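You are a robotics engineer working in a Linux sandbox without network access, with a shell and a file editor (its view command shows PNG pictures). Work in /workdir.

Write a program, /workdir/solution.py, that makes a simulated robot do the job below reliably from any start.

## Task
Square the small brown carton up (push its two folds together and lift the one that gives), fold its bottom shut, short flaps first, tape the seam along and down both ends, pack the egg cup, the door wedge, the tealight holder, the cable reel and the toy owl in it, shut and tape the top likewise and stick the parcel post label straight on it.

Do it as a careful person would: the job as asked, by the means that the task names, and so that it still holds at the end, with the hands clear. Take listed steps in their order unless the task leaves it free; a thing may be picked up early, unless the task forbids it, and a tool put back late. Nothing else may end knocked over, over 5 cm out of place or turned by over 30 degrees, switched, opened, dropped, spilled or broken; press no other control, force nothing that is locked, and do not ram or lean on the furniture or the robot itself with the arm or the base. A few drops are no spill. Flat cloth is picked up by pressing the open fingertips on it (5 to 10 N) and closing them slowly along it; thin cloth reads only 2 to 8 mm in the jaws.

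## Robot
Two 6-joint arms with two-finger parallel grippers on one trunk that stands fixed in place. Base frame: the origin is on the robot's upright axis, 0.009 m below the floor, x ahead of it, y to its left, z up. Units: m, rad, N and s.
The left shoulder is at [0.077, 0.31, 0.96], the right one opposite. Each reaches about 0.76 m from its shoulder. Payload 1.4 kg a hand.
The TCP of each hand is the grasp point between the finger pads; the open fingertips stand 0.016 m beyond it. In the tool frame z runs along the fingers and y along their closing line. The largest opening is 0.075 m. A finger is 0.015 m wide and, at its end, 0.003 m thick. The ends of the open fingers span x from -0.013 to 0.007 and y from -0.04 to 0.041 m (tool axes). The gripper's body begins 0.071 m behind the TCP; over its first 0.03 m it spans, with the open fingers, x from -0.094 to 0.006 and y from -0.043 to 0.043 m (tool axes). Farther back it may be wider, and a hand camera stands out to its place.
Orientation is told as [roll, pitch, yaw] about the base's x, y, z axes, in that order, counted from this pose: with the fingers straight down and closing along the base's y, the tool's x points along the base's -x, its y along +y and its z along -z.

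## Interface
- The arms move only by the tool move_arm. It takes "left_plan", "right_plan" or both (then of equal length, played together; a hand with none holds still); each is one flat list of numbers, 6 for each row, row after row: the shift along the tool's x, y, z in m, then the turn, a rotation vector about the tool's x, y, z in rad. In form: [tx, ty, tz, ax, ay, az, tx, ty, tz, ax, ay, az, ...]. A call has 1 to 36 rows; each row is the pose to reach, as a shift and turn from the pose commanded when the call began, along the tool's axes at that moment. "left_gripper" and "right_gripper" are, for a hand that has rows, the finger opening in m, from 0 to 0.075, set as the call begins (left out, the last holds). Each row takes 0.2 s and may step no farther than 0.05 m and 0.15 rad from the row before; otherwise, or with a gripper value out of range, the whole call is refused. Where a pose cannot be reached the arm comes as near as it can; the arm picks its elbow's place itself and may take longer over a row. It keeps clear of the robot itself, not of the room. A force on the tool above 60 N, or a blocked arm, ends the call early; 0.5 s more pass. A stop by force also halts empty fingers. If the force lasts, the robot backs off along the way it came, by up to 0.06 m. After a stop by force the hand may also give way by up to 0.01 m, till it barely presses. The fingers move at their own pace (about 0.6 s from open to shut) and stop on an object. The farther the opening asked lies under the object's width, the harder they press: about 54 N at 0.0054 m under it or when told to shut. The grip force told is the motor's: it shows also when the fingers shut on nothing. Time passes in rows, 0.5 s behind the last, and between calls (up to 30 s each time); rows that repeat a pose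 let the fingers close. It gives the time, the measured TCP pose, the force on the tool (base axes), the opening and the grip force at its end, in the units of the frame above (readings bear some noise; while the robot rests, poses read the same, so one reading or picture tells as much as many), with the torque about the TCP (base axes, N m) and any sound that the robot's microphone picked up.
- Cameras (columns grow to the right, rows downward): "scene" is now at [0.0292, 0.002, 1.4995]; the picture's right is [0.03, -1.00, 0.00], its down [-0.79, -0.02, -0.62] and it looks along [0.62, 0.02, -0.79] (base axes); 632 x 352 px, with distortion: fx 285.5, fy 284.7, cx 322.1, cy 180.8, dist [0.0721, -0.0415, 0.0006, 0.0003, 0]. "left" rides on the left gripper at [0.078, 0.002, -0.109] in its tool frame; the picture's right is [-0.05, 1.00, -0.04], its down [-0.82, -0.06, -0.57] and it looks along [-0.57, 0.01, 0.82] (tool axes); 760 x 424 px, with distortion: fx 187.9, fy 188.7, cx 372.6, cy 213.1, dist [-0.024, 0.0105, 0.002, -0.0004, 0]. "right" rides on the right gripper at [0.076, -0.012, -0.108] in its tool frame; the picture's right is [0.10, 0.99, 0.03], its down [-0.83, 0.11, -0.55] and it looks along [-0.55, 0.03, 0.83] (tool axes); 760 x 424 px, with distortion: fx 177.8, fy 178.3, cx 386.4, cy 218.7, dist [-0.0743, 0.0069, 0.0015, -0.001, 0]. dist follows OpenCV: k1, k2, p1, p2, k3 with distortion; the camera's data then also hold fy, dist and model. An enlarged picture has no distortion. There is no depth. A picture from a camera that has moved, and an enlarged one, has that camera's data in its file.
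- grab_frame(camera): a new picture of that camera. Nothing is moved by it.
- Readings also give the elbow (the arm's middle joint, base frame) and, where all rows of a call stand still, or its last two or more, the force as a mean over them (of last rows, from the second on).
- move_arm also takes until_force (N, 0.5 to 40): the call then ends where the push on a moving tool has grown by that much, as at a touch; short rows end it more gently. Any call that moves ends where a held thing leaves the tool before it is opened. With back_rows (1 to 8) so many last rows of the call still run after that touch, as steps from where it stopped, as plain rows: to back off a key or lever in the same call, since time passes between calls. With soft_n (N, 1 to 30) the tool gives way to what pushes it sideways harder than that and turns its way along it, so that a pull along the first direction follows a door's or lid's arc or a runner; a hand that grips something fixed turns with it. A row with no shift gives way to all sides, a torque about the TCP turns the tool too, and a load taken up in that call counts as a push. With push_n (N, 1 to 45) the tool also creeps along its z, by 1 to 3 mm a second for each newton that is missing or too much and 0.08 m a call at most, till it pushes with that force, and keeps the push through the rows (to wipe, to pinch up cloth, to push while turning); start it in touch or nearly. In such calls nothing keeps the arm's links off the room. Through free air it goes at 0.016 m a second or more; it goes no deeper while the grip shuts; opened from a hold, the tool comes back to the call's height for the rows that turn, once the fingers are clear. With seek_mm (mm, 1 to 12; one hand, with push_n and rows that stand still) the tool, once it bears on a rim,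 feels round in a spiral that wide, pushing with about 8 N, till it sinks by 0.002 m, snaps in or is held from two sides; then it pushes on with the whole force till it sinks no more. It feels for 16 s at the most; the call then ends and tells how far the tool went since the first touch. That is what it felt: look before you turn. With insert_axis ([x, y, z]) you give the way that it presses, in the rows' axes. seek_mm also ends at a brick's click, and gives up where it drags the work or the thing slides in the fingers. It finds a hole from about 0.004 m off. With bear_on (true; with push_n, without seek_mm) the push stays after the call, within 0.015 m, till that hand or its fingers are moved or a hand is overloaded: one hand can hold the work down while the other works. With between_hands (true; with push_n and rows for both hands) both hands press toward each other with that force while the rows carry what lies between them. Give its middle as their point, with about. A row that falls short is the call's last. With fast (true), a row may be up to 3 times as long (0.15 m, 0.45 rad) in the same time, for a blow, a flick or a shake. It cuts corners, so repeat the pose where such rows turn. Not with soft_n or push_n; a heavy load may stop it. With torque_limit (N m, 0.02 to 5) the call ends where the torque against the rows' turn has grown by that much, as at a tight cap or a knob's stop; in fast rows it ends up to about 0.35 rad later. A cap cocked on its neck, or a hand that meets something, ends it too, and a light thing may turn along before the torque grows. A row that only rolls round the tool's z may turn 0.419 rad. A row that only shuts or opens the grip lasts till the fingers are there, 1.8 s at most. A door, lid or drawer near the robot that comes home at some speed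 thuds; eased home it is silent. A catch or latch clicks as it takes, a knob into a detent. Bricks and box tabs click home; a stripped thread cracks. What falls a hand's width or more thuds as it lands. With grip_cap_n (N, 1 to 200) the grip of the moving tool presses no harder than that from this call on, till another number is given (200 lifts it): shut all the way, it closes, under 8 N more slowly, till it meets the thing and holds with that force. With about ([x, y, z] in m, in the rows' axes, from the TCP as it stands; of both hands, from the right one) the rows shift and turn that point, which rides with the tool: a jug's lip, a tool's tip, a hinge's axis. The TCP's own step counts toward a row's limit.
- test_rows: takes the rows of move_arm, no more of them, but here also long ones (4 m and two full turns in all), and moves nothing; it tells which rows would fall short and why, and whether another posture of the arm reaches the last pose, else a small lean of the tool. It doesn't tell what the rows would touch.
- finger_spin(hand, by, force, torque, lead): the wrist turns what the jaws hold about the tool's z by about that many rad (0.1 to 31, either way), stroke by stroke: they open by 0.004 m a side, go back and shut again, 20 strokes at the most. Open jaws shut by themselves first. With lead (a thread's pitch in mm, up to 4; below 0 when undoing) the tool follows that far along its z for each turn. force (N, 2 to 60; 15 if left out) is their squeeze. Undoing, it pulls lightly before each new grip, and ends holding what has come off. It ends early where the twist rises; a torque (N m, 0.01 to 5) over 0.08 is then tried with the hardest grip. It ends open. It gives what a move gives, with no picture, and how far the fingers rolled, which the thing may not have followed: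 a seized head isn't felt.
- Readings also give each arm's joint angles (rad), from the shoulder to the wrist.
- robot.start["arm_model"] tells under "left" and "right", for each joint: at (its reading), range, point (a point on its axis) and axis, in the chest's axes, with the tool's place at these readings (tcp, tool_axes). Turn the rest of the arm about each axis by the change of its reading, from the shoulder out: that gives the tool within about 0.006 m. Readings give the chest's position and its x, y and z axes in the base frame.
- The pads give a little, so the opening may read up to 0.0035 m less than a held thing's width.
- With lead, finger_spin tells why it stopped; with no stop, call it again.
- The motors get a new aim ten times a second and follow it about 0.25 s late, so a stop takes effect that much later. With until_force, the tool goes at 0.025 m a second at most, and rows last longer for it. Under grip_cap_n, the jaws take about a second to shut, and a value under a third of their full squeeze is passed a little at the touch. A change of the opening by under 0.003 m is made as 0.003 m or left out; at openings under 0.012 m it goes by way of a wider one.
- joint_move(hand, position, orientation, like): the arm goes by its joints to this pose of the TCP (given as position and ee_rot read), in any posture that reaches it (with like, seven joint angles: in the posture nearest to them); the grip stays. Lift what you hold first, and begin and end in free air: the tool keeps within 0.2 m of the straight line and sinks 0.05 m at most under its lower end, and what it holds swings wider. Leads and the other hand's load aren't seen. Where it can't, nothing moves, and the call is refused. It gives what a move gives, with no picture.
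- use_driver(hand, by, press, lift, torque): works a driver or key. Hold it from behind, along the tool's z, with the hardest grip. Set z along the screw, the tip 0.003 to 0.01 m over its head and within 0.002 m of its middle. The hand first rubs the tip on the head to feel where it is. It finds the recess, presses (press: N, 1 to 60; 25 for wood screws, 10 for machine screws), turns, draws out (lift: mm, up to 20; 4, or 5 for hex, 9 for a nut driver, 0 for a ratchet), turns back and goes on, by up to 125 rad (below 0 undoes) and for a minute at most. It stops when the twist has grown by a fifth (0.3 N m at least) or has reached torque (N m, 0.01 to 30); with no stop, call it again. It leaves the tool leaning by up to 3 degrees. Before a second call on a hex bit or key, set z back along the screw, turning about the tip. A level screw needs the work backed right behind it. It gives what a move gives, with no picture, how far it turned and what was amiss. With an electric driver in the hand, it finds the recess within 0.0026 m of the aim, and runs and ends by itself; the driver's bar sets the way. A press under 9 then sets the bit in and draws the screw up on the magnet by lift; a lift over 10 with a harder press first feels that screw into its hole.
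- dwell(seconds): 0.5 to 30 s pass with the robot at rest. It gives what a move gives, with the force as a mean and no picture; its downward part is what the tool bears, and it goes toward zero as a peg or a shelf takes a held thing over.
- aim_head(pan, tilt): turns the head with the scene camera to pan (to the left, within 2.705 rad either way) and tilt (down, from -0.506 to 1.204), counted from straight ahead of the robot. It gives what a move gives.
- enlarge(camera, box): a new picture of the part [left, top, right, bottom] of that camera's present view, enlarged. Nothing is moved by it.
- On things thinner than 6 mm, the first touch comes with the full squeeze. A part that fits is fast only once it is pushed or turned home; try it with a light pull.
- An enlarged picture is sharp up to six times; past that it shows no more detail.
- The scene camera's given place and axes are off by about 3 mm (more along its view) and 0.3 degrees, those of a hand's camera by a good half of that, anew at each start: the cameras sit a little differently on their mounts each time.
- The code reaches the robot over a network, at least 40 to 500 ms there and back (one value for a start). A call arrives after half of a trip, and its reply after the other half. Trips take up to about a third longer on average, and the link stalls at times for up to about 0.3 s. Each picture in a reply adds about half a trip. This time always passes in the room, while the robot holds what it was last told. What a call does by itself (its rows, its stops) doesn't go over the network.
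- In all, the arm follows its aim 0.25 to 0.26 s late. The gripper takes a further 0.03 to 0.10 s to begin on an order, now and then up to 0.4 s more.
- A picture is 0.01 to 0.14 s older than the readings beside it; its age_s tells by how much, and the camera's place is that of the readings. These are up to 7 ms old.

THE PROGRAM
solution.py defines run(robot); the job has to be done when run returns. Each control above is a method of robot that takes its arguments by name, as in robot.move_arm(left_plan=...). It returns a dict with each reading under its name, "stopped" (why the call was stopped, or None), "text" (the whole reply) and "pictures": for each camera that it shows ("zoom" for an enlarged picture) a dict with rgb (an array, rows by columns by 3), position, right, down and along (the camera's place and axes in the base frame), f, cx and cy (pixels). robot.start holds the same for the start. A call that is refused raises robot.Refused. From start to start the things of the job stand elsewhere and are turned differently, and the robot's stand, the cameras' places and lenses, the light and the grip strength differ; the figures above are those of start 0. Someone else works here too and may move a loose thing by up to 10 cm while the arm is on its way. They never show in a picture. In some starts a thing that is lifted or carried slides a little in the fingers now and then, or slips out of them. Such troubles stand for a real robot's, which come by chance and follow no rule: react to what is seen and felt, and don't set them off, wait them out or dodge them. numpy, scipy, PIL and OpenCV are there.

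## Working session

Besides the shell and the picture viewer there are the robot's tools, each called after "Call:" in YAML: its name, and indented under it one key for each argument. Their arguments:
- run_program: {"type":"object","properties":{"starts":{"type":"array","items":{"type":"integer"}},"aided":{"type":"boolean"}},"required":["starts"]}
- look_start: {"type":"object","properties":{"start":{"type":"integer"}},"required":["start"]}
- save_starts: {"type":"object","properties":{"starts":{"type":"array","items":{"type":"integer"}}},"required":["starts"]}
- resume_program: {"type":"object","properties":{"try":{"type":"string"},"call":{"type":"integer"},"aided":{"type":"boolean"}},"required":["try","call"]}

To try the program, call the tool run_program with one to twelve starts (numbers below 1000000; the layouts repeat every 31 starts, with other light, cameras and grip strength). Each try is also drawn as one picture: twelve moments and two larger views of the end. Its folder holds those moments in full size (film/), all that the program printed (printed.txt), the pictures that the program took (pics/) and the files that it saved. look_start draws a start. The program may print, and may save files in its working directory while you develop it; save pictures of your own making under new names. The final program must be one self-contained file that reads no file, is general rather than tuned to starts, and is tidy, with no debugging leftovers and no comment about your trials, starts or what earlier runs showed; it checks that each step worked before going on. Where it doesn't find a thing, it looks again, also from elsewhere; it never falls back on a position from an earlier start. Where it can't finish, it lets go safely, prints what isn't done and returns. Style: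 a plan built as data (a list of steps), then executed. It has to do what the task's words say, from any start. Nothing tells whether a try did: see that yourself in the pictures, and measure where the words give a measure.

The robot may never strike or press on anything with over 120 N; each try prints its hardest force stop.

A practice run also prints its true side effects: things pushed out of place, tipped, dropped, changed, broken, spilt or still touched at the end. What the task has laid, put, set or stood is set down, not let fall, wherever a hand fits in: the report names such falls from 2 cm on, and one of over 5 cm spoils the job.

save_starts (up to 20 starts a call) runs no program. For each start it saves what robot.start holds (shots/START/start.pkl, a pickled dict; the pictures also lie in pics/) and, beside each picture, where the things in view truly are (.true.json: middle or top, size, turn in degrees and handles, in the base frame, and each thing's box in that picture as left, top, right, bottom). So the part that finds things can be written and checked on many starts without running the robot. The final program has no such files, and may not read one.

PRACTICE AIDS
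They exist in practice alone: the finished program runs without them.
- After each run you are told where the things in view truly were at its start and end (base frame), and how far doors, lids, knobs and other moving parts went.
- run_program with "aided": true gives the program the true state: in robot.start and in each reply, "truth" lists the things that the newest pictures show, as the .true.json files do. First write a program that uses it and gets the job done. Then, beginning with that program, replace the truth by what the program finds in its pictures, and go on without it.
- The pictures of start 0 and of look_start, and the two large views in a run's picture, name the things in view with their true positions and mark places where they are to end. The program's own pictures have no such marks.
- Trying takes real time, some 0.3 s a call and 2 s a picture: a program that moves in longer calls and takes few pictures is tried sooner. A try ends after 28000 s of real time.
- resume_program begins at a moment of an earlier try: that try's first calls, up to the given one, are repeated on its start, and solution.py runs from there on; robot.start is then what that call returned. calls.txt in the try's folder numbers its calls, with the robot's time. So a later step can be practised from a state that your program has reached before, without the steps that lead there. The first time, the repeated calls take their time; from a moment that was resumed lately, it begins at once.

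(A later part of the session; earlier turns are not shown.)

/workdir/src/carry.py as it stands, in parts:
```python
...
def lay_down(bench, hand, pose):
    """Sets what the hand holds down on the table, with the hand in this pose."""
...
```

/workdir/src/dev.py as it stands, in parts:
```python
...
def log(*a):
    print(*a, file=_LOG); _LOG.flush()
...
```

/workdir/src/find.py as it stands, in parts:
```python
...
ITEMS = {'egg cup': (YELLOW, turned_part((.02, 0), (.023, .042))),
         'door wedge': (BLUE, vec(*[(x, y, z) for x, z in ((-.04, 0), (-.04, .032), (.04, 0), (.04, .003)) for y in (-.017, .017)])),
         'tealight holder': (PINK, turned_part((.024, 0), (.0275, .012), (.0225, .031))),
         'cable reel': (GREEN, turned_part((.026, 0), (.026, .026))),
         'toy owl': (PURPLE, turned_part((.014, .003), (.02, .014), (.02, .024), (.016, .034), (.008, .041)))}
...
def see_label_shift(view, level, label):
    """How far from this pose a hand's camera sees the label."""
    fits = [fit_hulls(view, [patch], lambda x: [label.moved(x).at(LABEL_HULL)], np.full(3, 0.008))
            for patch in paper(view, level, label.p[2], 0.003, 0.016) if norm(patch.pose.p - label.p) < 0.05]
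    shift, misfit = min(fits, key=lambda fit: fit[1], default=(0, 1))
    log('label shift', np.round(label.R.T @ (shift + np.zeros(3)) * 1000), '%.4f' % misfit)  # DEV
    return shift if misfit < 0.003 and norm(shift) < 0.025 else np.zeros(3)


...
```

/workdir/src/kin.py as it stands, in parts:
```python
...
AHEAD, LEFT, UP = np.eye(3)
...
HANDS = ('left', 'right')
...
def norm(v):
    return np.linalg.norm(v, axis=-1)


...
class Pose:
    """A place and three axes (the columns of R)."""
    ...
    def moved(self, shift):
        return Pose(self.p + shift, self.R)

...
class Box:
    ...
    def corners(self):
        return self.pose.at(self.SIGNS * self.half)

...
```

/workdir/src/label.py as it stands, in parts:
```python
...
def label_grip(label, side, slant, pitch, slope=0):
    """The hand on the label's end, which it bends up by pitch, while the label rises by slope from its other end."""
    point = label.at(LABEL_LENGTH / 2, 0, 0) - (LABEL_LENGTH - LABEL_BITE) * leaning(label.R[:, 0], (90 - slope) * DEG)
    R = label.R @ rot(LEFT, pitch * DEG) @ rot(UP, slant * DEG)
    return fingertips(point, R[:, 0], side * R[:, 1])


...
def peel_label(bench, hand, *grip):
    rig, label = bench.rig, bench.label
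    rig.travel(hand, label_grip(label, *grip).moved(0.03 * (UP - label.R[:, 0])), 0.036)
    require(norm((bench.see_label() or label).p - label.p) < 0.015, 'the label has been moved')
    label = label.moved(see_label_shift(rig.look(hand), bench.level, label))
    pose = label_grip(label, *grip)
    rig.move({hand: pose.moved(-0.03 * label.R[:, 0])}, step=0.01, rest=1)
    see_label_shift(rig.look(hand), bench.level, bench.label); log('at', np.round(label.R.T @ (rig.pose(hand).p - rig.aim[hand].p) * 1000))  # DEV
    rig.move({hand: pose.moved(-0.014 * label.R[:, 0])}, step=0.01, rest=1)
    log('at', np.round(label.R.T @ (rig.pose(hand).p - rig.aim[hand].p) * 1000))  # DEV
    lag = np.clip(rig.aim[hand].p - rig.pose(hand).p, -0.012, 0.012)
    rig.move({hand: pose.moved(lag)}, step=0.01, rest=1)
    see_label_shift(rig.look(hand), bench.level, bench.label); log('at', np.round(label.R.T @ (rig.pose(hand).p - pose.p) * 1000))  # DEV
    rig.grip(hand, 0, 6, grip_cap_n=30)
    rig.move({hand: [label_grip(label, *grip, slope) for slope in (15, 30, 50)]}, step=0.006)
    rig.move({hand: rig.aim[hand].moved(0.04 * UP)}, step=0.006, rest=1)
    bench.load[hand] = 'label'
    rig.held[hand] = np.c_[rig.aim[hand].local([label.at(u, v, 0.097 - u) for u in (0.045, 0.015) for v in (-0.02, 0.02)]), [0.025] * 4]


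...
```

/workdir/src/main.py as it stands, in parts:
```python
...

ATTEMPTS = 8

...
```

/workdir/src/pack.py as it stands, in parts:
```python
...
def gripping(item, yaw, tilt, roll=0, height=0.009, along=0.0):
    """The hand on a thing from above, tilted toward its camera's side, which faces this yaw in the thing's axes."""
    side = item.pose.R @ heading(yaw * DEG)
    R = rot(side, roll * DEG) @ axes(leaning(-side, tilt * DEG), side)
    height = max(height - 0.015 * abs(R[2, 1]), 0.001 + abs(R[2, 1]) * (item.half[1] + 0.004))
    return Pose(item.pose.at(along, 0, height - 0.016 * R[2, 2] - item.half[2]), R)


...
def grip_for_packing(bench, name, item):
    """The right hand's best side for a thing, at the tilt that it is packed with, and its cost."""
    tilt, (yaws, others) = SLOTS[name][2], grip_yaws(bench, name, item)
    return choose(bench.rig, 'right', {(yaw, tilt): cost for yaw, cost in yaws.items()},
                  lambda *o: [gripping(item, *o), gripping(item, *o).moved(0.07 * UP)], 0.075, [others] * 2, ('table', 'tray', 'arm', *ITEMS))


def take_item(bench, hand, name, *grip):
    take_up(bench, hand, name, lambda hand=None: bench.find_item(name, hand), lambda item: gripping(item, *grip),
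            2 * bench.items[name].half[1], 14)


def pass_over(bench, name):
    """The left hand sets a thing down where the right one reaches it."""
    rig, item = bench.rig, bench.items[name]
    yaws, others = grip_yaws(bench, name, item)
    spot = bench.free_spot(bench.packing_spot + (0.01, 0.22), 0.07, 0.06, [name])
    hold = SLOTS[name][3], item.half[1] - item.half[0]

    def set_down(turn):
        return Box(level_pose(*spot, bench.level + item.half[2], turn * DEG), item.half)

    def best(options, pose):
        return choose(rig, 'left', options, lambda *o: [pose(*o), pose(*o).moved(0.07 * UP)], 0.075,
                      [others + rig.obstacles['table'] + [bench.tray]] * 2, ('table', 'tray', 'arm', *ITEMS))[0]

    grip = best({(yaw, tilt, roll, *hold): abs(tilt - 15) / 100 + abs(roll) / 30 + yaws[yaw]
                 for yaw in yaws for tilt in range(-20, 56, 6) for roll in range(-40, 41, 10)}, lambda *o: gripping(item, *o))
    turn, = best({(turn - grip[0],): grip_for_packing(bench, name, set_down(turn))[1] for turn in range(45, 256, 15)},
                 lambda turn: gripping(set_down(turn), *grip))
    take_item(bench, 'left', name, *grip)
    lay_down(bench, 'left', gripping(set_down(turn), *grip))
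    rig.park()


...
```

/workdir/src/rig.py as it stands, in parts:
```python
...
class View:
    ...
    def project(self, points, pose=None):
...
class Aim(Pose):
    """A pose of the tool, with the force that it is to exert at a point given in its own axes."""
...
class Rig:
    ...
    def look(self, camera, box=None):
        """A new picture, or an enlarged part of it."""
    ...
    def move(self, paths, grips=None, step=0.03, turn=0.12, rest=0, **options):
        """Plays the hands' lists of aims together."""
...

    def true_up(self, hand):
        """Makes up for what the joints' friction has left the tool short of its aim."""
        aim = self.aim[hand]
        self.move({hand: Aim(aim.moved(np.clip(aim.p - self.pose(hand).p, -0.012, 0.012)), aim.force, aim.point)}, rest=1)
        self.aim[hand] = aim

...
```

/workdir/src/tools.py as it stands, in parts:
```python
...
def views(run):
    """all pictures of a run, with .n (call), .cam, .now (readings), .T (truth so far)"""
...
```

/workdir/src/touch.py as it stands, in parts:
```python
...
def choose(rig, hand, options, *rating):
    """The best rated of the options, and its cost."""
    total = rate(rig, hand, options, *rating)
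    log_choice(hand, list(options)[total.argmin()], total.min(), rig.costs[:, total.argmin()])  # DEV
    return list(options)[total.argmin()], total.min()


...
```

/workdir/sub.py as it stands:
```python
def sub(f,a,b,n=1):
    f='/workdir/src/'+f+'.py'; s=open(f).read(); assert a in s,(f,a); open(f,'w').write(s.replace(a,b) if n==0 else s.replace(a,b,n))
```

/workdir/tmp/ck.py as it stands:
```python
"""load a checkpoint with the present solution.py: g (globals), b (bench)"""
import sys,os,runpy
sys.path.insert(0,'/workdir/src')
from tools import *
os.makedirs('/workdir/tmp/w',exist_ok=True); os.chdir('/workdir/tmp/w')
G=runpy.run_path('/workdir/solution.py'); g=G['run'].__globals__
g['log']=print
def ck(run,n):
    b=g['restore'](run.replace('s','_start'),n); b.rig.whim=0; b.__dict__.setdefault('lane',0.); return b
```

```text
truly, at the end (base frame, m): small brown carton inside top [0.477, -0.149, 0.827], turned -82.0 degrees; door wedge middle [0.442, 0.177, 0.767], turned 55.0 degrees; cable reel middle [0.508, 0.167, 0.765], turned -167.0 degrees; parcel post label middle [0.782, -0.099, 0.915], turned -78.0 degrees; label feeder middle [0.778, -0.101, 0.786], turned -77.0 degrees; small brown carton left top flap middle [0.601, -0.097, 0.757], turned to 0.0 degrees (shut 90.0, open 0.0); small brown carton front top flap middle [0.609, -0.131, 0.751], turned to 0.0 degrees (shut 90.0, open 0.0); small brown carton back top flap middle [0.629, -0.279, 0.76], turned to 0.0 degrees (shut 90.0, open 0.0); small brown carton left wall middle [0.516, -0.108, 0.757], turned to 2.0 degrees (shut 90.0, open 0.0); small brown carton back wall middle [0.541, -0.291, 0.76], turned to 178.0 degrees (shut 90.0, open 0.0); small brown carton left bottom flap middle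 [0.432, -0.12, 0.757], turned to 0.0 degrees (shut 90.0, open 0.0); small brown carton front bottom flap middle [0.433, -0.155, 0.751], turned to 0.0 degrees (shut 90.0, open 0.0); teal t-shirt middle [0.923, 0.183, 0.781], its own corners (two of the hem, then the upper outer ends) [[0.845, 0.171, 0.75], [0.916, 0.186, 0.75], [0.981, 0.09, 0.75], [0.861, 0.255, 0.75]], the middle of its top edge [1.008, 0.169, 0.754], 21% lying open; order tray middle [0.491, 0.131, 0.756], turned -132.0 degrees; carton leaflet middle [0.958, -0.388, 0.881], turned -87.0 degrees; small brown carton back bottom flap middle [0.453, -0.303, 0.76], turned to 0.0 degrees (shut 90.0, open 0.0)
truly, parts that move: small brown carton left bottom flap turns from 90 (shut) to 0 (open) degrees: 0 at the start, 0 to 0 on the way, 0 at the end; small brown carton front bottom flap turns from 90 (shut) to 0 (open) degrees: 0 at the start, 0 to 0 on the way, 0 at the end; small brown carton back bottom flap turns from 90 (shut) to 0 (open) degrees: 0 at the start, 0 to 0 on the way, 0 at the end; small brown carton left wall turns from 90 (shut) to 0 (open) degrees: 2 at the start, 2 to 2 on the way, 2 at the end; small brown carton back wall turns from 90 (shut) to 0 (open) degrees: 178 at the start, 178 to 178 on the way, 178 at the end; small brown carton left top flap turns from 90 (shut) to 0 (open) degrees: 0 at the start, 0 to 0 on the way, 0 at the end; small brown carton front top flap turns from 90 (shut) to 0 (open) degrees: 0 at the start, 0 to 0 on the way, 0 at the end; small brown carton back top flap turns from 90 (shut) to 0 (open) degrees: 0 at the start, 0 to 0 on the way, 0 at the end
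The parcel is packed, taped and labelled.

start 5: the program ran to its end; ended at 199 s after 100 calls; force stops 0; side effects: order label is still touched; picture: runs/069_start5/film.png
truly, at the start (base frame, m): small brown carton middle [0.487, -0.073, 0.747], turned -75.0 degrees; egg cup middle [0.559, 0.182, 0.769], turned -156.0 degrees; small brown carton inside top [0.444, -0.084, 0.824], turned -75.0 degrees; door wedge middle [0.62, 0.311, 0.766], turned 145.0 degrees; tealight holder middle [0.576, 0.246, 0.764], turned 179.0 degrees; cable reel middle [0.67, 0.229, 0.762], turned 19.0 degrees; toy owl middle [0.653, 0.153, 0.769], turned -177.0 degrees; parcel post label middle [0.736, 0.014, 0.821], turned -95.0 degrees; small brown carton left bottom flap middle [0.396, -0.061, 0.754], turned to 0.0 degrees (shut 90.0, open 0.0); small brown carton front bottom flap middle [0.401, -0.096, 0.747], turned to 0.0 degrees (shut 90.0, open 0.0); small brown carton left wall middle [0.478, -0.039, 0.754], turned to 2.0 degrees (shut 90.0, open 0.0); small brown carton back bottom flap middle [0.441, -0.241, 0.756], turned to 0.0 degrees (shut 90.0, open 0.0); small brown carton back wall middle [0.527, -0.217, 0.756], turned to 178.0 degrees (shut 90.0, open 0.0); small brown carton left top flap middle [0.559, -0.016, 0.754], turned to 0.0 degrees (shut 90.0, open 0.0); small brown carton front top flap middle [0.573, -0.049, 0.747], turned to 0.0 degrees (shut 90.0, open 0.0); small brown carton back top flap middle [0.612, -0.194, 0.756], turned to 0.0 degrees (shut 90.0, open 0.0)
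truly, at the end (base frame, m): door wedge middle [0.62, 0.311, 0.766], turned 145.0 degrees; cable reel middle [0.67, 0.229, 0.762], turned 19.0 degrees; toy owl middle [0.653, 0.153, 0.769], turned -177.0 degrees; parcel post label middle [0.767, 0.008, 0.912], turned -95.0 degrees; label feeder middle [0.762, 0.011, 0.783], turned -95.0 degrees; small brown carton left top flap middle [0.559, -0.016, 0.754], turned to 0.0 degrees (shut 90.0, open 0.0); small brown carton front top flap middle [0.573, -0.049, 0.747], turned to 0.0 degrees (shut 90.0, open 0.0); small brown carton back top flap middle [0.612, -0.194, 0.756], turned to 0.0 degrees (shut 90.0, open 0.0); order tray middle [0.62, 0.251, 0.753], turned 172.0 degrees; small brown carton back wall middle [0.527, -0.217, 0.756], turned to 178.0 degrees (shut 90.0, open 0.0); teal t-shirt middle [0.884, 0.274, 0.777], its own corners (two of the hem, then the upper outer ends) [[0.806, 0.261, 0.747], [0.877, 0.277, 0.747], [0.943, 0.181, 0.746], [0.822, 0.345, 0.746]], the middle of its top edge [0.97, 0.26, 0.75], 21% lying open; small brown carton back bottom flap middle [0.441, -0.241, 0.756], turned to 0.0 degrees (shut 90.0, open 0.0); carton leaflet middle [0.991, -0.28, 0.878], turned -74.0 degrees; small brown carton right bottom flap middle [0.454, -0.273, 0.75], turned to -0.0 degrees (shut 90.0, open 0.0); blue tape gun middle [0.606, -0.425, 0.774], turned 75.0 degrees
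truly, parts that move: small brown carton left bottom flap turns from 90 (shut) to 0 (open) degrees: 0 at the start, 0 to 0 on the way, 0 at the end; small brown carton front bottom flap turns from 90 (shut) to 0 (open) degrees: 0 at the start, 0 to 0 on the way, 0 at the end; small brown carton left wall turns from 90 (shut) to 0 (open) degrees: 2 at the start, 2 to 2 on the way, 2 at the end; small brown carton back bottom flap turns from 90 (shut) to 0 (open) degrees: 0 at the start, 0 to 0 on the way, 0 at the end; small brown carton back wall turns from 90 (shut) to 0 (open) degrees: 178 at the start, 178 to 178 on the way, 178 at the end; small brown carton left top flap turns from 90 (shut) to 0 (open) degrees: 0 at the start, 0 to 0 on the way, 0 at the end; small brown carton front top flap turns from 90 (shut) to 0 (open) degrees: 0 at the start, 0 to 0 on the way, 0 at the end; small brown carton back top flap turns from 90 (shut) to 0 (open) degrees: 0 at the start, 0 to 0 on the way, 0 at the end
calibrate the left hand: the left hand does not find the carton where the head saw it
The parcel is packed, taped and labelled.

start 12: the program ran to its end; ended at 129 s after 75 calls; force stops 0; side effects: order label is still touched; picture: runs/069_start12/film.png
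truly, at the start (base frame, m): small brown carton middle [0.482, -0.196, 0.734], turned -92.0 degrees; egg cup middle [0.453, 0.039, 0.757], turned 60.0 degrees; small brown carton inside top [0.437, -0.195, 0.811], turned -92.0 degrees; door wedge middle [0.616, 0.042, 0.752], turned -98.0 degrees; tealight holder middle [0.532, 0.125, 0.752], turned 60.0 degrees; cable reel middle [0.513, 0.06, 0.749], turned 42.0 degrees; toy owl middle [0.471, 0.114, 0.756], turned -12.0 degrees; parcel post label middle [0.728, -0.091, 0.808], turned -84.0 degrees; small brown carton back bottom flap middle [0.386, -0.342, 0.744], turned to 0.0 degrees (shut 90.0, open 0.0); small brown carton front bottom flap middle [0.393, -0.193, 0.734], turned to 0.0 degrees (shut 90.0, open 0.0); small brown carton left bottom flap middle [0.398, -0.158, 0.741], turned to 0.0 degrees (shut 90.0, open 0.0); small brown carton back wall middle [0.475, -0.346, 0.744], turned to 178.0 degrees (shut 90.0, open 0.0); small brown carton left wall middle [0.483, -0.161, 0.741], turned to 2.0 degrees (shut 90.0, open 0.0); small brown carton back top flap middle [0.564, -0.35, 0.744], turned to 0.0 degrees (shut 90.0, open 0.0); small brown carton front top flap middle [0.57, -0.2, 0.734], turned to 0.0 degrees (shut 90.0, open 0.0); small brown carton left top flap middle [0.568, -0.165, 0.741], turned to 0.0 degrees (shut 90.0, open 0.0)
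truly, at the end (base frame, m): small brown carton inside top [0.437, -0.195, 0.811], turned -92.0 degrees; door wedge middle [0.616, 0.042, 0.752], turned -98.0 degrees; cable reel middle [0.513, 0.06, 0.749], turned 42.0 degrees; parcel post label middle [0.756, -0.089, 0.901], turned -85.0 degrees; label feeder middle [0.754, -0.089, 0.77], turned -84.0 degrees; small brown carton left top flap middle [0.568, -0.165, 0.741], turned to 0.0 degrees (shut 90.0, open 0.0); small brown carton front top flap middle [0.57, -0.2, 0.734], turned to 0.0 degrees (shut 90.0, open 0.0); small brown carton left wall middle [0.483, -0.161, 0.741], turned to 2.0 degrees (shut 90.0, open 0.0); order tray middle [0.535, 0.079, 0.74], turned 77.0 degrees; teal t-shirt middle [0.911, 0.076, 0.765], its own corners (two of the hem, then the upper outer ends) [[0.832, 0.078, 0.734], [0.905, 0.08, 0.734], [0.951, -0.027, 0.734], [0.864, 0.157, 0.734]], the middle of its top edge [0.992, 0.045, 0.738], 21% lying open; small brown carton back top flap middle [0.564, -0.35, 0.744], turned to 0.0 degrees (shut 90.0, open 0.0); small brown carton left bottom flap middle [0.398, -0.158, 0.741], turned to 0.0 degrees (shut 90.0, open 0.0); small brown carton front bottom flap middle [0.393, -0.193, 0.734], turned to 0.0 degrees (shut 90.0, open 0.0); small brown carton back wall middle [0.475, -0.346, 0.744], turned to 178.0 degrees (shut 90.0, open 0.0); small brown carton back bottom flap middle [0.386, -0.342, 0.744], turned to 0.0 degrees (shut 90.0, open 0.0)
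truly, parts that move: small brown carton back bottom flap turns from 90 (shut) to 0 (open) degrees: 0 at the start, 0 to 0 on the way, 0 at the end; small brown carton front bottom flap turns from 90 (shut) to 0 (open) degrees: 0 at the start, 0 to 0 on the way, 0 at the end; small brown carton left bottom flap turns from 90 (shut) to 0 (open) degrees: 0 at the start, 0 to 0 on the way, 0 at the end; small brown carton back wall turns from 90 (shut) to 0 (open) degrees: 178 at the start, 178 to 178 on the way, 178 at the end; small brown carton left wall turns from 90 (shut) to 0 (open) degrees: 2 at the start, 2 to 2 on the way, 2 at the end; small brown carton back top flap turns from 90 (shut) to 0 (open) degrees: 0 at the start, 0 to 0 on the way, 0 at the end; small brown carton front top flap turns from 90 (shut) to 0 (open) degrees: 0 at the start, 0 to 0 on the way, 0 at the end; small brown carton left top flap turns from 90 (shut) to 0 (open) degrees: 0 at the start, 0 to 0 on the way, 0 at the end
The parcel is packed, taped and labelled.

start 22: the program ran to its end; ended at 122 s after 75 calls; force stops 0; side effects: order label is still touched; picture: runs/069_start22/film.png
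truly, at the start (base frame, m): small brown carton middle [0.393, -0.171, 0.732], turned -75.0 degrees; egg cup middle [0.484, 0.1, 0.753], turned 12.0 degrees; small brown carton inside top [0.35, -0.183, 0.808], turned -75.0 degrees; door wedge middle [0.343, 0.149, 0.749], turned 41.0 degrees; tealight holder middle [0.37, 0.08, 0.75], turned -138.0 degrees; cable reel middle [0.426, 0.146, 0.746], turned 11.0 degrees; toy owl middle [0.447, 0.05, 0.753], turned -59.0 degrees; parcel post label middle [0.629, -0.025, 0.805], turned -102.0 degrees; small brown carton left wall middle [0.384, -0.137, 0.738], turned to 2.0 degrees (shut 90.0, open 0.0); small brown carton left bottom flap middle [0.302, -0.16, 0.738], turned to 0.0 degrees (shut 90.0, open 0.0); small brown carton front bottom flap middle [0.307, -0.195, 0.732], turned to 0.0 degrees (shut 90.0, open 0.0); small brown carton left top flap middle [0.465, -0.115, 0.738], turned to 0.0 degrees (shut 90.0, open 0.0); small brown carton front top flap middle [0.478, -0.148, 0.732], turned to 0.0 degrees (shut 90.0, open 0.0); small brown carton back wall middle [0.432, -0.316, 0.741], turned to 178.0 degrees (shut 90.0, open 0.0); small brown carton back bottom flap middle [0.347, -0.339, 0.741], turned to 0.0 degrees (shut 90.0, open 0.0); small brown carton back top flap middle [0.518, -0.292, 0.741], turned to 0.0 degrees (shut 90.0, open 0.0)
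truly, at the end (base frame, m): egg cup middle [0.484, 0.1, 0.753], turned 12.0 degrees; cable reel middle [0.426, 0.146, 0.746], turned 11.0 degrees; toy owl middle [0.447, 0.05, 0.753], turned -59.0 degrees; parcel post label middle [0.65, -0.03, 0.88], turned -101.0 degrees; label feeder middle [0.655, -0.031, 0.767], turned -102.0 degrees; small brown carton left top flap middle [0.465, -0.115, 0.738], turned to 0.0 degrees (shut 90.0, open 0.0); small brown carton front top flap middle [0.478, -0.148, 0.732], turned to 0.0 degrees (shut 90.0, open 0.0); order tray middle [0.415, 0.115, 0.738], turned -121.0 degrees; small brown carton left wall middle [0.384, -0.137, 0.738], turned to 2.0 degrees (shut 90.0, open 0.0); teal t-shirt middle [0.791, 0.178, 0.762], its own corners (two of the hem, then the upper outer ends) [[0.712, 0.168, 0.731], [0.784, 0.182, 0.731], [0.846, 0.083, 0.731], [0.732, 0.251, 0.731]], the middle of its top edge [0.876, 0.161, 0.735], 21% lying open; small brown carton back top flap middle [0.518, -0.292, 0.741], turned to 0.0 degrees (shut 90.0, open 0.0); small brown carton left bottom flap middle [0.302, -0.16, 0.738], turned to 0.0 degrees (shut 90.0, open 0.0); small brown carton back wall middle [0.432, -0.316, 0.741], turned to 178.0 degrees (shut 90.0, open 0.0); small brown carton front bottom flap middle [0.307, -0.195, 0.732], turned to 0.0 degrees (shut 90.0, open 0.0); small brown carton right bottom flap middle [0.36, -0.372, 0.734], turned to -0.0 degrees (shut 90.0, open 0.0); small brown carton back bottom flap middle [0.347, -0.339, 0.741], turned to 0.0 degrees (shut 90.0, open 0.0)
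truly, parts that move: small brown carton left wall turns from 90 (shut) to 0 (open) degrees: 2 at the start, 2 to 2 on the way, 2 at the end; small brown carton left bottom flap turns from 90 (shut) to 0 (open) degrees: 0 at the start, 0 to 0 on the way, 0 at the end; small brown carton front bottom flap turns from 90 (shut) to 0 (open) degrees: 0 at the start, 0 to 0 on the way, 0 at the end; small brown carton left top flap turns from 90 (shut) to 0 (open) degrees: 0 at the start, 0 to 0 on the way, 0 at the end; small brown carton front top flap turns from 90 (shut) to 0 (open) degrees: 0 at the start, 0 to 0 on the way, 0 at the end; small brown carton back wall turns from 90 (shut) to 0 (open) degrees: 178 at the start, 178 to 178 on the way, 178 at the end; small brown carton back bottom flap turns from 90 (shut) to 0 (open) degrees: 0 at the start, 0 to 0 on the way, 0 at the end; small brown carton back top flap turns from 90 (shut) to 0 (open) degrees: 0 at the start, 0 to 0 on the way, 0 at the end
The parcel is packed, taped and labelled.

start 24: the program ran to its end; ended at 181 s after 94 calls; force stops 0; side effects: order label is still touched; picture: runs/069_start24/film.png
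truly, at the start (base frame, m): small brown carton middle [0.395, -0.141, 0.745], turned -87.0 degrees; egg cup middle [0.504, 0.074, 0.768], turned 45.0 degrees; small brown carton inside top [0.35, -0.144, 0.821], turned -87.0 degrees; door wedge middle [0.489, 0.22, 0.763], turned 176.0 degrees; tealight holder middle [0.516, 0.152, 0.762], turned 101.0 degrees; cable reel middle [0.445, 0.138, 0.759], turned 48.0 degrees; toy owl middle [0.417, 0.086, 0.766], turned 142.0 degrees; parcel post label middle [0.666, -0.142, 0.818], turned -81.0 degrees; small brown carton left bottom flap middle [0.308, -0.111, 0.751], turned to 0.0 degrees (shut 90.0, open 0.0); small brown carton front bottom flap middle [0.306, -0.146, 0.745], turned to 0.0 degrees (shut 90.0, open 0.0); small brown carton left wall middle [0.393, -0.106, 0.751], turned to 2.0 degrees (shut 90.0, open 0.0); small brown carton back bottom flap middle [0.314, -0.296, 0.754], turned to 0.0 degrees (shut 90.0, open 0.0); small brown carton back wall middle [0.402, -0.291, 0.754], turned to 178.0 degrees (shut 90.0, open 0.0); small brown carton left top flap middle [0.478, -0.102, 0.751], turned to 0.0 degrees (shut 90.0, open 0.0); small brown carton front top flap middle [0.484, -0.137, 0.745], turned to 0.0 degrees (shut 90.0, open 0.0); small brown carton back top flap middle [0.491, -0.287, 0.754], turned to 0.0 degrees (shut 90.0, open 0.0)
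truly, at the end (base frame, m): egg cup middle [0.504, 0.074, 0.768], turned 45.0 degrees; door wedge middle [0.489, 0.22, 0.763], turned 176.0 degrees; tealight holder middle [0.516, 0.152, 0.762], turned 101.0 degrees; parcel post label middle [0.695, -0.139, 0.914], turned -81.0 degrees; label feeder middle [0.692, -0.138, 0.78], turned -81.0 degrees; small brown carton front top flap middle [0.484, -0.137, 0.745], turned to 0.0 degrees (shut 90.0, open 0.0); small brown carton left top flap middle [0.478, -0.102, 0.751], turned to 0.0 degrees (shut 90.0, open 0.0); small brown carton back top flap middle [0.491, -0.287, 0.754], turned to 0.0 degrees (shut 90.0, open 0.0); small brown carton back wall middle [0.402, -0.291, 0.754], turned to 178.0 degrees (shut 90.0, open 0.0); order tray middle [0.486, 0.14, 0.751], turned 169.0 degrees; teal t-shirt middle [0.871, 0.101, 0.775], its own corners (two of the hem, then the upper outer ends) [[0.792, 0.105, 0.744], [0.865, 0.105, 0.744], [0.908, -0.003, 0.744], [0.826, 0.183, 0.744]], the middle of its top edge [0.952, 0.068, 0.748], 21% lying open; small brown carton front bottom flap middle [0.306, -0.146, 0.745], turned to 0.0 degrees (shut 90.0, open 0.0); small brown carton right bottom flap middle [0.319, -0.33, 0.747], turned to -0.0 degrees (shut 90.0, open 0.0); small brown carton back bottom flap middle [0.314, -0.296, 0.754], turned to 0.0 degrees (shut 90.0, open 0.0); carton leaflet middle [0.821, -0.498, 0.875], turned -111.0 degrees; blue tape gun middle [0.455, -0.568, 0.772], turned -49.0 degrees
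truly, parts that move: small brown carton left bottom flap turns from 90 (shut) to 0 (open) degrees: 0 at the start, 0 to 0 on the way, 0 at the end; small brown carton front bottom flap turns from 90 (shut) to 0 (open) degrees: 0 at the start, 0 to 0 on the way, 0 at the end; small brown carton left wall turns from 90 (shut) to 0 (open) degrees: 2 at the start, 2 to 2 on the way, 2 at the end; small brown carton back bottom flap turns from 90 (shut) to 0 (open) degrees: 0 at the start, 0 to 0 on the way, 0 at the end; small brown carton back wall turns from 90 (shut) to 0 (open) degrees: 178 at the start, 178 to 178 on the way, 178 at the end; small brown carton left top flap turns from 90 (shut) to 0 (open) degrees: 0 at the start, 0 to 0 on the way, 0 at the end; small brown carton front top flap turns from 90 (shut) to 0 (open) degrees: 0 at the start, 0 to 0 on the way, 0 at the end; small brown carton back top flap turns from 90 (shut) to 0 (open) degrees: 0 at the start, 0 to 0 on the way, 0 at the end
The parcel is packed, taped and labelled.

start 25: the program ran to its end; ended at 147 s after 74 calls; force stops 0; side effects: order label is still touched; picture: runs/069_start25/film.png
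truly, at the start (base frame, m): small brown carton middle [0.502, -0.166, 0.738], turned -102.0 degrees; egg cup middle [0.568, 0.148, 0.762], turned -91.0 degrees; small brown carton inside top [0.459, -0.156, 0.815], turned -102.0 degrees; door wedge middle [0.62, 0.126, 0.758], turned -123.0 degrees; tealight holder middle [0.48, 0.115, 0.757], turned -164.0 degrees; cable reel middle [0.538, 0.093, 0.753], turned -146.0 degrees; toy owl middle [0.479, 0.214, 0.759], turned 14.0 degrees; parcel post label middle [0.753, -0.085, 0.812], turned -91.0 degrees; small brown carton front bottom flap middle [0.416, -0.147, 0.738], turned to 0.0 degrees (shut 90.0, open 0.0); small brown carton left bottom flap middle [0.427, -0.114, 0.745], turned to 0.0 degrees (shut 90.0, open 0.0); small brown carton back bottom flap middle [0.385, -0.294, 0.747], turned to 0.0 degrees (shut 90.0, open 0.0); order tray middle [0.55, 0.131, 0.744], turned 72.0 degrees; small brown carton left wall middle [0.51, -0.131, 0.745], turned to 2.0 degrees (shut 90.0, open 0.0); small brown carton back wall middle [0.472, -0.312, 0.747], turned to 178.0 degrees (shut 90.0, open 0.0); small brown carton left top flap middle [0.593, -0.149, 0.745], turned to 0.0 degrees (shut 90.0, open 0.0); small brown carton front top flap middle [0.589, -0.184, 0.738], turned to 0.0 degrees (shut 90.0, open 0.0)
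truly, at the end (base frame, m): small brown carton inside top [0.459, -0.156, 0.815], turned -102.0 degrees; door wedge middle [0.62, 0.126, 0.758], turned -123.0 degrees; toy owl middle [0.479, 0.214, 0.759], turned 14.0 degrees; parcel post label middle [0.78, -0.086, 0.905], turned -91.0 degrees; label feeder middle [0.779, -0.086, 0.774], turned -91.0 degrees; small brown carton left top flap middle [0.593, -0.149, 0.745], turned to 0.0 degrees (shut 90.0, open 0.0); small brown carton front top flap middle [0.589, -0.184, 0.738], turned to 0.0 degrees (shut 90.0, open 0.0); small brown carton left wall middle [0.51, -0.131, 0.745], turned to 2.0 degrees (shut 90.0, open 0.0); order tray middle [0.55, 0.131, 0.744], turned 72.0 degrees; teal t-shirt middle [0.942, 0.14, 0.768], its own corners (two of the hem, then the upper outer ends) [[0.863, 0.137, 0.738], [0.935, 0.144, 0.738], [0.99, 0.041, 0.737], [0.889, 0.218, 0.737]], the middle of its top edge [1.026, 0.116, 0.741], 21% lying open; small brown carton left bottom flap middle [0.427, -0.114, 0.745], turned to 0.0 degrees (shut 90.0, open 0.0); small brown carton back top flap middle [0.559, -0.331, 0.747], turned to 0.0 degrees (shut 90.0, open 0.0); small brown carton front bottom flap middle [0.416, -0.147, 0.738], turned to 0.0 degrees (shut 90.0, open 0.0); small brown carton back wall middle [0.472, -0.312, 0.747], turned to 178.0 degrees (shut 90.0, open 0.0); carton leaflet middle [0.952, -0.42, 0.869], turned -91.0 degrees; small brown carton back bottom flap middle [0.385, -0.294, 0.747], turned to 0.0 degrees (shut 90.0, open 0.0)
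truly, parts that move: small brown carton front bottom flap turns from 90 (shut) to 0 (open) degrees: 0 at the start, 0 to 0 on the way, 0 at the end; small brown carton left bottom flap turns from 90 (shut) to 0 (open) degrees: 0 at the start, 0 to 0 on the way, 0 at the end; small brown carton back bottom flap turns from 90 (shut) to 0 (open) degrees: 0 at the start, 0 to 0 on the way, 0 at the end; small brown carton left wall turns from 90 (shut) to 0 (open) degrees: 2 at the start, 2 to 2 on the way, 2 at the end; small brown carton back wall turns from 90 (shut) to 0 (open) degrees: 178 at the start, 178 to 178 on the way, 178 at the end; small brown carton left top flap turns from 90 (shut) to 0 (open) degrees: 0 at the start, 0 to 0 on the way, 0 at the end; small brown carton front top flap turns from 90 (shut) to 0 (open) degrees: 0 at the start, 0 to 0 on the way, 0 at the end; small brown carton back top flap turns from 90 (shut) to 0 (open) degrees: 0 at the start, 0 to 0 on the way, 0 at the end
The parcel is packed, taped and labelled.

start 13: the program ran to its end; ended at 128 s after 78 calls; force stops 0; side effects: order label is still touched; picture: runs/069_start13/film.png
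truly, at the start (base frame, m): small brown carton middle [0.377, -0.102, 0.737], turned -86.0 degrees; egg cup middle [0.586, 0.361, 0.762], turned 87.0 degrees; small brown carton inside top [0.332, -0.105, 0.814], turned -86.0 degrees; door wedge middle [0.439, 0.267, 0.755], turned 123.0 degrees; tealight holder middle [0.505, 0.32, 0.756], turned -143.0 degrees; cable reel middle [0.549, 0.245, 0.752], turned -110.0 degrees; toy owl middle [0.602, 0.27, 0.759], turned -86.0 degrees; parcel post label middle [0.614, -0.002, 0.811], turned -97.0 degrees; small brown carton left bottom flap middle [0.29, -0.073, 0.744], turned to 0.0 degrees (shut 90.0, open 0.0); small brown carton front bottom flap middle [0.288, -0.108, 0.737], turned to 0.0 degrees (shut 90.0, open 0.0); small brown carton left wall middle [0.374, -0.067, 0.744], turned to 2.0 degrees (shut 90.0, open 0.0); small brown carton back bottom flap middle [0.3, -0.258, 0.746], turned to 0.0 degrees (shut 90.0, open 0.0); small brown carton left top flap middle [0.459, -0.06, 0.744], turned to 0.0 degrees (shut 90.0, open 0.0); small brown carton front top flap middle [0.466, -0.095, 0.737], turned to 0.0 degrees (shut 90.0, open 0.0); small brown carton back wall middle [0.388, -0.251, 0.746], turned to 178.0 degrees (shut 90.0, open 0.0); small brown carton back top flap middle [0.477, -0.244, 0.746], turned to 0.0 degrees (shut 90.0, open 0.0)
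truly, at the end (base frame, m): egg cup middle [0.586, 0.361, 0.762], turned 87.0 degrees; door wedge middle [0.439, 0.267, 0.755], turned 123.0 degrees; tealight holder middle [0.505, 0.32, 0.756], turned -143.0 degrees; cable reel middle [0.549, 0.245, 0.752], turned -110.0 degrees; toy owl middle [0.602, 0.27, 0.759], turned -86.0 degrees; parcel post label middle [0.64, -0.006, 0.9], turned -97.0 degrees; label feeder middle [0.64, -0.006, 0.773], turned -97.0 degrees; small brown carton left top flap middle [0.459, -0.06, 0.744], turned to 0.0 degrees (shut 90.0, open 0.0); small brown carton front top flap middle [0.466, -0.095, 0.737], turned to 0.0 degrees (shut 90.0, open 0.0); small brown carton back top flap middle [0.477, -0.244, 0.746], turned to 0.0 degrees (shut 90.0, open 0.0); carton leaflet middle [0.855, -0.155, 0.868], turned -89.0 degrees; order tray middle [0.527, 0.278, 0.743], turned -71.0 degrees; small brown carton back wall middle [0.388, -0.251, 0.746], turned to 178.0 degrees (shut 90.0, open 0.0); teal t-shirt middle [0.789, 0.297, 0.767], its own corners (two of the hem, then the upper outer ends) [[0.711, 0.287, 0.737], [0.782, 0.301, 0.737], [0.846, 0.203, 0.737], [0.729, 0.37, 0.737]], the middle of its top edge [0.874, 0.281, 0.741], 21% lying open; small brown carton right bottom flap middle [0.307, -0.293, 0.74], turned to -0.0 degrees (shut 90.0, open 0.0); small brown carton back bottom flap middle [0.3, -0.258, 0.746], turned to 0.0 degrees (shut 90.0, open 0.0)
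truly, parts that move: small brown carton left bottom flap turns from 90 (shut) to 0 (open) degrees: 0 at the start, 0 to 0 on the way, 0 at the end; small brown carton front bottom flap turns from 90 (shut) to 0 (open) degrees: 0 at the start, 0 to 0 on the way, 0 at the end; small brown carton left wall turns from 90 (shut) to 0 (open) degrees: 2 at the start, 2 to 2 on the way, 2 at the end; small brown carton back bottom flap turns from 90 (shut) to 0 (open) degrees: 0 at the start, 0 to 0 on the way, 0 at the end; small brown carton left top flap turns from 90 (shut) to 0 (open) degrees: 0 at the start, 0 to 0 on the way, 0 at the end; small brown carton front top flap turns from 90 (shut) to 0 (open) degrees: 0 at the start, 0 to 0 on the way, 0 at the end; small brown carton back wall turns from 90 (shut) to 0 (open) degrees: 178 at the start, 178 to 178 on the way, 178 at the end; small brown carton back top flap turns from 90 (shut) to 0 (open) degrees: 0 at the start, 0 to 0 on the way, 0 at the end
The parcel is packed, taped and labelled.
```

```bash
cd /workdir; for d in runs/069_start*; do echo $d; grep -a '^label plan\|^label shift\|^at \|RESULT\|XXXXX' $d/log.txt | sed 's/label //; s/np.float64//' | tr -s ' ' | tr '\n' ';' | cut -c1-420; echo; done; ./lg 068_start0 170 | grep -av '^carton\|^ true' | awk '/pack the cable reel/,0' | head -36
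```

```text
runs/069_start0
plan ((0.3935868601879662), 'right', (1, -20), 4, (22, 180, -1, 0));shift [0. 0. 0.] 1.0000;shift [0. 0. 0.] 1.0000;at [-2. 1. 5.];at [-2. 1. 9.];shift [0. 0. 0.] 1.0000;at [ 1. -0. -1.];RESULT [30. 6. 90.];

runs/069_start10
plan ((0.5308907294980446), 'right', (1, 0), 20, (32, 180, -1, 0));shift [ 1. -3. -8.] 0.0007;shift [ 83. -19. -23.] 0.0039;at [-2. 2. 2.];at [-0. 1. 6.];shift [ 32. 10. -11.] 0.0026;at [1. 0. 1.];RESULT [24. 0. 76.];

runs/069_start12
plan ((0.4144603276096478), 'right', (1, -20), 4, (22, 180, -1, 0));shift [0. 0. 0.] 1.0000;shift [0. 0. 0.] 1.0000;at [-2. 0. 1.];at [-2. 1. 8.];shift [0. 0. 0.] 1.0000;at [ 2. -1. -1.];RESULT [27. 4. 94.];

runs/069_start13
plan ((0.37188278815619014), 'left', (-1, 0), 12, (22, 0, -1, 0));shift [0. 0. 0.] 1.0000;shift [0. 0. 0.] 1.0000;at [-2. -0. 2.];at [ 0. -1. 8.];shift [0. 0. 0.] 1.0000;at [-0. 1. -2.];RESULT [28. -4. 90.];

runs/069_start22
plan ((0.5001807595339037), 'left', (-1, 0), 28, (22, 0, -1, 0));shift [ 0. -0. -4.] 0.0003;shift [ 35. 8. -13.] 0.0021;at [-2. 1. 2.];at [-1. -1. 5.];shift [ 30. 11. -15.] 0.0023;at [ 0. 0. -0.];RESULT [22. -5. 74.];

runs/069_start24
plan ((0.3933333333333333), 'left', (-1, -20), 4, (22, 0, -1, 0));shift [0. 0. 0.] 1.0000;shift [0. 0. 0.] 1.0000;at [0. 0. 3.];at [-2. -2. 8.];shift [0. 0. 0.] 1.0000;at [1. 1. 0.];RESULT [27. 5. 97.];

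runs/069_start25
plan ((0.3933333333333333), 'right', (1, -20), 4, (22, 180, -1, 0));shift [0. 0. 0.] 1.0000;shift [0. 0. 0.] 1.0000;at [1. 1. 4.];at [-0. 3. 10.];shift [0. 0. 0.] 1.0000;at [-0. -1. -2.];RESULT [27. -0. 94.];

runs/069_start27
plan ((0.29843377169796476), 'left', (-1, 0), 4, (22, 0, -1, 0));shift [0. 0. 0.] 1.0000;shift [0. 0. 0.] 1.0000;at [0. 1. 3.];at [-2. -2. 7.];shift [0. 0. 0.] 1.0000;at [ 2. 1. -2.];RESULT [32. 1. 97.];

runs/069_start28
plan ((0.2602339777006254), 'left', (-1, 0), 4, (22, 0, -1, 0));shift [ 2. 10. -7.] 0.0013;shift [0. 0. 0.] 1.0000;at [-1. -1. 3.];at [-1. -1. 9.];shift [0. 0. 0.] 1.0000;at [-0. -1. -1.];RESULT [28. 3. 92.];

runs/069_start29
plan ((0.6251025758755379), 'right', (1, 0), 20, (42, 180, -1, 0));shift [ 2. -4. -6.] 0.0007;shift [144. -46. -31.] 0.0046;at [-2. 1. 1.];at [0. 2. 8.];shift [ 67. -28. -17.] 0.0041;at [-1. -0. -2.];RESULT [23. -4. 76.];

runs/069_start30
plan ((0.27285057425941805), 'left', (-1, 0), 4, (22, 0, -1, 0));shift [ -8. -17. 4.] 0.0010;shift [0. 0. 0.] 1.0000;at [-0. 0. 2.];at [-1. -2. 9.];shift [0. 0. 0.] 1.0000;at [1. 1. 0.];RESULT [32. 0. 95.];

runs/069_start5
XXXXX the left hand does not find the carton where the head saw it call 36;plan ((0.26), 'left', (-1, 0), 4, (22, 0, -1, 0));shift [0. 0. 0.] 1.0000;shift [0. 0. 0.] 1.0000;at [-1. -1. 3.];at [-1. -1. 7.];shift [0. 0. 0.] 1.0000;at [1. 1. 0.];RESULT [33. -4. 91.];

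===== pack the cable reel attempt 0 call 509 t 1533.5 cpu 57
item cable reel [0.509 0.169 0.763 ] 0.0011
choose grip_for_packing r [0, 32] 1300.00 [1000 1000]
item cable reel [0.509 0.169 0.763 ] 0.0011
item cable reel [0.509 0.172 0.763 ] 0.0003
hover cable reel [0 3 1] 0.0
take left cable reel 0.054 0.054 [1 0 0]
item cable reel [0.495 -0.084 0.759 ] 0.0012
choose grip_for_packing r [120, 32] 0.00 
item cable reel [0.495 -0.084 0.759 ] 0.0012
item cable reel [0.495 -0.083 0.759 ] 0.0012
hover cable reel [0 1 0] 0.0
take right cable reel 0.0 0.054 [0 1 -2]
XXXXX the cable reel is not in the hand call 535
>> [-0.3 -0.1 -1.4] [-0.1 -0.2 0.1] [0.389, -0.302, 0.801] 93.0 90
===== pack the cable reel attempt 1 call 540 t 1605.5 cpu 60
item cable reel [0.570 -0.139 0.759 ] 0.0007
item cable reel [0.570 -0.139 0.759 ] 0.0012
choose grip_for_packing r [150, 32] 4.17 [2.8 3.3]
item cable reel [0.570 -0.139 0.759 ] 0.0012
item cable reel [0.568 -0.139 0.759 ] 0.0008
hover cable reel [-2 0 0] 0.0
take left cable reel 0.0 0.054 [3 -2 8]
XXXXX the cable reel is not in the hand call 550
>> [-0.4 1.1 -3.2] [0.3 0.3 -0.8] [0.389, -0.302, 0.801] 93.0 90
===== pack the cable reel attempt 2 call 555 t 1639.2 cpu 61
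item cable reel [0.573 -0.141 0.759 ] 0.0009
item cable reel [0.573 -0.141 0.759 ] 0.0012
choose grip_for_packing r [150, 32] 4.69 [3.3 3.7]
item cable reel [0.572 -0.141 0.759 ] 0.0011
item cable reel [0.572 -0.143 0.759 ] 0.0014
hover cable reel [0 -2 0] 0.0
take left cable reel 0.0 0.054 [5 -4 14]
XXXXX the cable reel is not in the hand call 566
>> [-0.8 0.1 -3.2] [0 0 0.2] [0.389, -0.302, 0.801] 93.0 90
===== pack the cable reel attempt 3 call 572 t 1677.5 cpu 62
```

```bash
cd /workdir && cat > tmp/e.py <<'E'
from sub import sub
sub('find','''    """How far from this pose a hand's camera sees the label."""''','''    """How far from this pose a hand's camera sees the label, if it is high enough over it to tell."""''')
sub('find','''if misfit < 0.003 and norm(shift) < 0.025 else np.zeros(3)''','''if misfit < 0.0015 and norm(shift) < 0.02 and view.pose.p[2] > label.p[2] + 0.06 else np.zeros(3)''')
s=open('src/label.py').read()
a=s.index('    label = label.moved(see_label_shift'); b=s.index('    rig.grip(hand, 0, 6, grip_cap_n=30)')
s=s[:a]+'''    label = label.moved(see_label_shift(rig.look(hand), bench.level, label)) * Pose(0.002 * bench.attempt * AHEAD)
    pose = label_grip(label, *grip)
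    for gap in (0.03, 0.014):
        rig.move({hand: pose.moved(-gap * label.R[:, 0])}, step=0.01, rest=1)
    rig.move({hand: pose.moved(rig.lag(hand) + rig.random.normal(0, rig.whim / 120, 3))}, step=0.01, rest=1)
'''+s[b:]
open('src/label.py','w').write(s)
sub('rig','''    def true_up(self, hand):
        """Makes up for what the joints' friction has left the tool short of its aim."""
        aim = self.aim[hand]
        self.move({hand: Aim(aim.moved(np.clip(aim.p - self.pose(hand).p, -0.012, 0.012)), aim.force, aim.point)}, rest=1)
''','''    def lag(self, hand):
        """What the joints' friction has left the tool short of its aim."""
        return np.clip(self.aim[hand].p - self.pose(hand).p, -0.012, 0.012)

    def true_up(self, hand):
        aim = self.aim[hand]
        self.move({hand: Aim(aim.moved(self.lag(hand)), aim.force, aim.point)}, rest=1)
''')
sub('pack','''"""The left hand sets a thing down where the right one reaches it."""''','''"""The hand that reaches a thing better sets it down where the right one can take it for packing."""''')
sub('pack','''    def best(options, pose):
        return choose(rig, 'left', options, lambda *o: [pose(*o), pose(*o).moved(0.07 * UP)], 0.075,
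                      [others + rig.obstacles['table'] + [bench.tray]] * 2, ('table', 'tray', 'arm', *ITEMS))[0]

    grip = best({(yaw, tilt, roll, *hold): abs(tilt - 15) / 100 + abs(roll) / 30 + yaws[yaw]
                 for yaw in yaws for tilt in range(-20, 56, 6) for roll in range(-40, 41, 10)}, lambda *o: gripping(item, *o))
    turn, = best({(turn - grip[0],): grip_for_packing(bench, name, set_down(turn))[1] for turn in range(45, 256, 15)},
                 lambda turn: gripping(set_down(turn), *grip))
    take_item(bench, 'left', name, *grip)
    lay_down(bench, 'left', gripping(set_down(turn), *grip))
''','''    def best(hand, options, pose):
        return choose(rig, hand, options, lambda *o: [pose(*o), pose(*o).moved(0.07 * UP)], 0.075,
                      [others + rig.obstacles['table'] + [bench.tray]] * 2, ('table', 'tray', 'arm', *ITEMS))

    grips = {(yaw, tilt, roll, *hold): abs(tilt - 15) / 100 + abs(roll) / 30 + yaws[yaw]
             for yaw in yaws for tilt in range(-20, 56, 6) for roll in range(-40, 41, 10)}
    picks = {hand: best(hand, grips, lambda *o: gripping(item, *o)) for hand in HANDS}
    hand = 'right' if picks['right'][1] < picks['left'][1] - 0.4 else 'left'
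    grip = picks[hand][0]
    (turn,), _ = best(hand, {(turn - grip[0],): grip_for_packing(bench, name, set_down(turn))[1] for turn in range(45, 256, 15)},
                      lambda turn: gripping(set_down(turn), *grip))
    log('pass over', hand, grip[:3], np.round([picks[h][1] for h in HANDS], 2))  # DEV
    take_item(bench, hand, name, *grip)
    lay_down(bench, hand, gripping(set_down(turn), *grip))
''')
sub('main','ATTEMPTS = 8','ATTEMPTS = 10')
E
PYTHONPATH=. python3 tmp/e.py; sed -n '/^def silhouette/,/^def uncovered/p' src/find.py; ./mk FAILS=18; cat > tmp/t.py <<'E'
from ck import *
b=ck('068s0',509); it=b.items['cable reel']
b.items['cable reel']=g['Box'](g['Pose']([.57,-.139,.759],it.pose.R),it.half); b.rig.obstacles['cable reel']=[b.items['cable reel']]
def stop(*a): raise SystemExit
g['take_item']=stop
try: g['pass_over'](b,'cable reel')
except SystemExit: pass
b=ck('068s24',max(int(f.split('_')[-1][:-4]) for f in glob.glob('/workdir/runs/068_start24/ck_*')))
import time
for v in views('068_start24'):
    if v.n in(422,430,431,447) : t=time.time(); g['see_gun'](v,b.level,*b.rig.obstacles['table'],None,1); print(time.time()-t)
E
cd tmp; python3 t.py 2>&1 | tail -12; cd ..; grep -a -B6 'out of reach' runs/068_start17/log.txt | cut -c1-260 | head -12
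```

```text
def silhouette(view, boxes, shrink):
    mask = np.zeros((view.h // shrink, view.w // shrink), np.float32)
    for box in boxes:
        corners = (16 * ((view.project(box.corners()) + 0.5) / shrink - 0.5)).astype(np.int32)
        cv2.fillConvexPoly(mask, cv2.convexHull(corners), 1.0, shift=4)
    return mask


def uncovered(view, level, shrink):
pass over right (195, 22, 30) [1.67 1.19]
gun [0.4048 -0.8016 0.7753 | -90.0 22.0 -87.9] 1.29 [2494, 2510]
0.9035625457763672
gun [0.4036 -0.8023 0.7753 | -90.0 22.0 -88.4] 1.31 [2569, 2591]
0.8394055366516113
gun [0.4032 -0.8014 0.7753 | -90.0 22.0 -88.6] 1.30 [2616, 2616]
0.834200382232666
gun [0.4031 -0.8023 0.7753 | -90.0 22.0 -88.7] 1.28 [2553, 2554]
0.910510778427124
  true [77.  2. -1.] 92.0 90 bbf:90? btf:-1 bw:88 fbf:90 ftf:29 lbf:89? ltf:87 lw:91 rbf:89 rtf:86 rw:91
steer 2.6 l 1,1,1,1,1,1,1,1,1,1,1,1,1,3 r 0,0,0,1,1,0,0,0,0,0,0,0,0,0
#599 move_arm t=1820.8 {'left_gripper': 0.0}
     l [0.2915 -0.1806 0.9351 | 38.3 -54.7 -80.4] F[0.7, 1.3, 0.6] w0.0000
#600 move_arm t=1822.0 
     l [0.2816 -0.1854 0.8811 | 37.5 -54.9 -80.9] F[0.6, 0.2, 1.0] w0.0000
     !! left hand out of reach, approached as far as the arm can: row 3 (row 3: the arm would meet the robot's body; short by 0.017 m and 0.017 rad)
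XXXXX the move was stopped: out of reach call 600
```

```bash
cd /workdir && cat > tmp/e.py <<'E'
from sub import sub
sub('find','''        corners = (16 * ((view.project(box.corners()) + 0.5) / shrink - 0.5)).astype(np.int32)''',
'''        corners = np.clip(16 * (view.project(box.corners()) + 0.5) / shrink - 8, -1e5, 1e5).astype(np.int32)''')
E
PYTHONPATH=. python3 tmp/e.py; grep -n "ATTEMPTS =" src/main.py; grep -c "def lag" src/rig.py; ./mk FAILS=18; CL=3 LIM=8 timeout 550 ./dry 16 25 28 29 30 0 2>&1 | cut -c1-150
```

```text
5:ATTEMPTS = 10
1
16 sim 2237 s, cpu 52 s 
  gun_place r [0.48, -0.58, -98.0] 5.03 [0.9 0.9 0.2 0.6]
25 sim 2187 s, cpu 48 s 
  fold the short bottom: steer 8.9 l 0,0,0,2,2,14,38 r 1,0,1,0,1,4,10
28
29 sim 2011 s, cpu 47 s 
  fold the long top: steer 9.3 l 8,8,8,8,8,8,8,1,1,1,1,1,1,4 r 0,0,0,1,1,0,0,0,0,0,0,0,0,0
30
0 sim 2276 s, cpu 48 s 
  gun_place r [0.5, -0.56, -98.0] 6.61 [0.5 0.5 0.4 1. ] 
  fold the short bottom: steer 9.1 l 0,0,1,2,3,19,39 r 1,0,1,0,1,2,10
```

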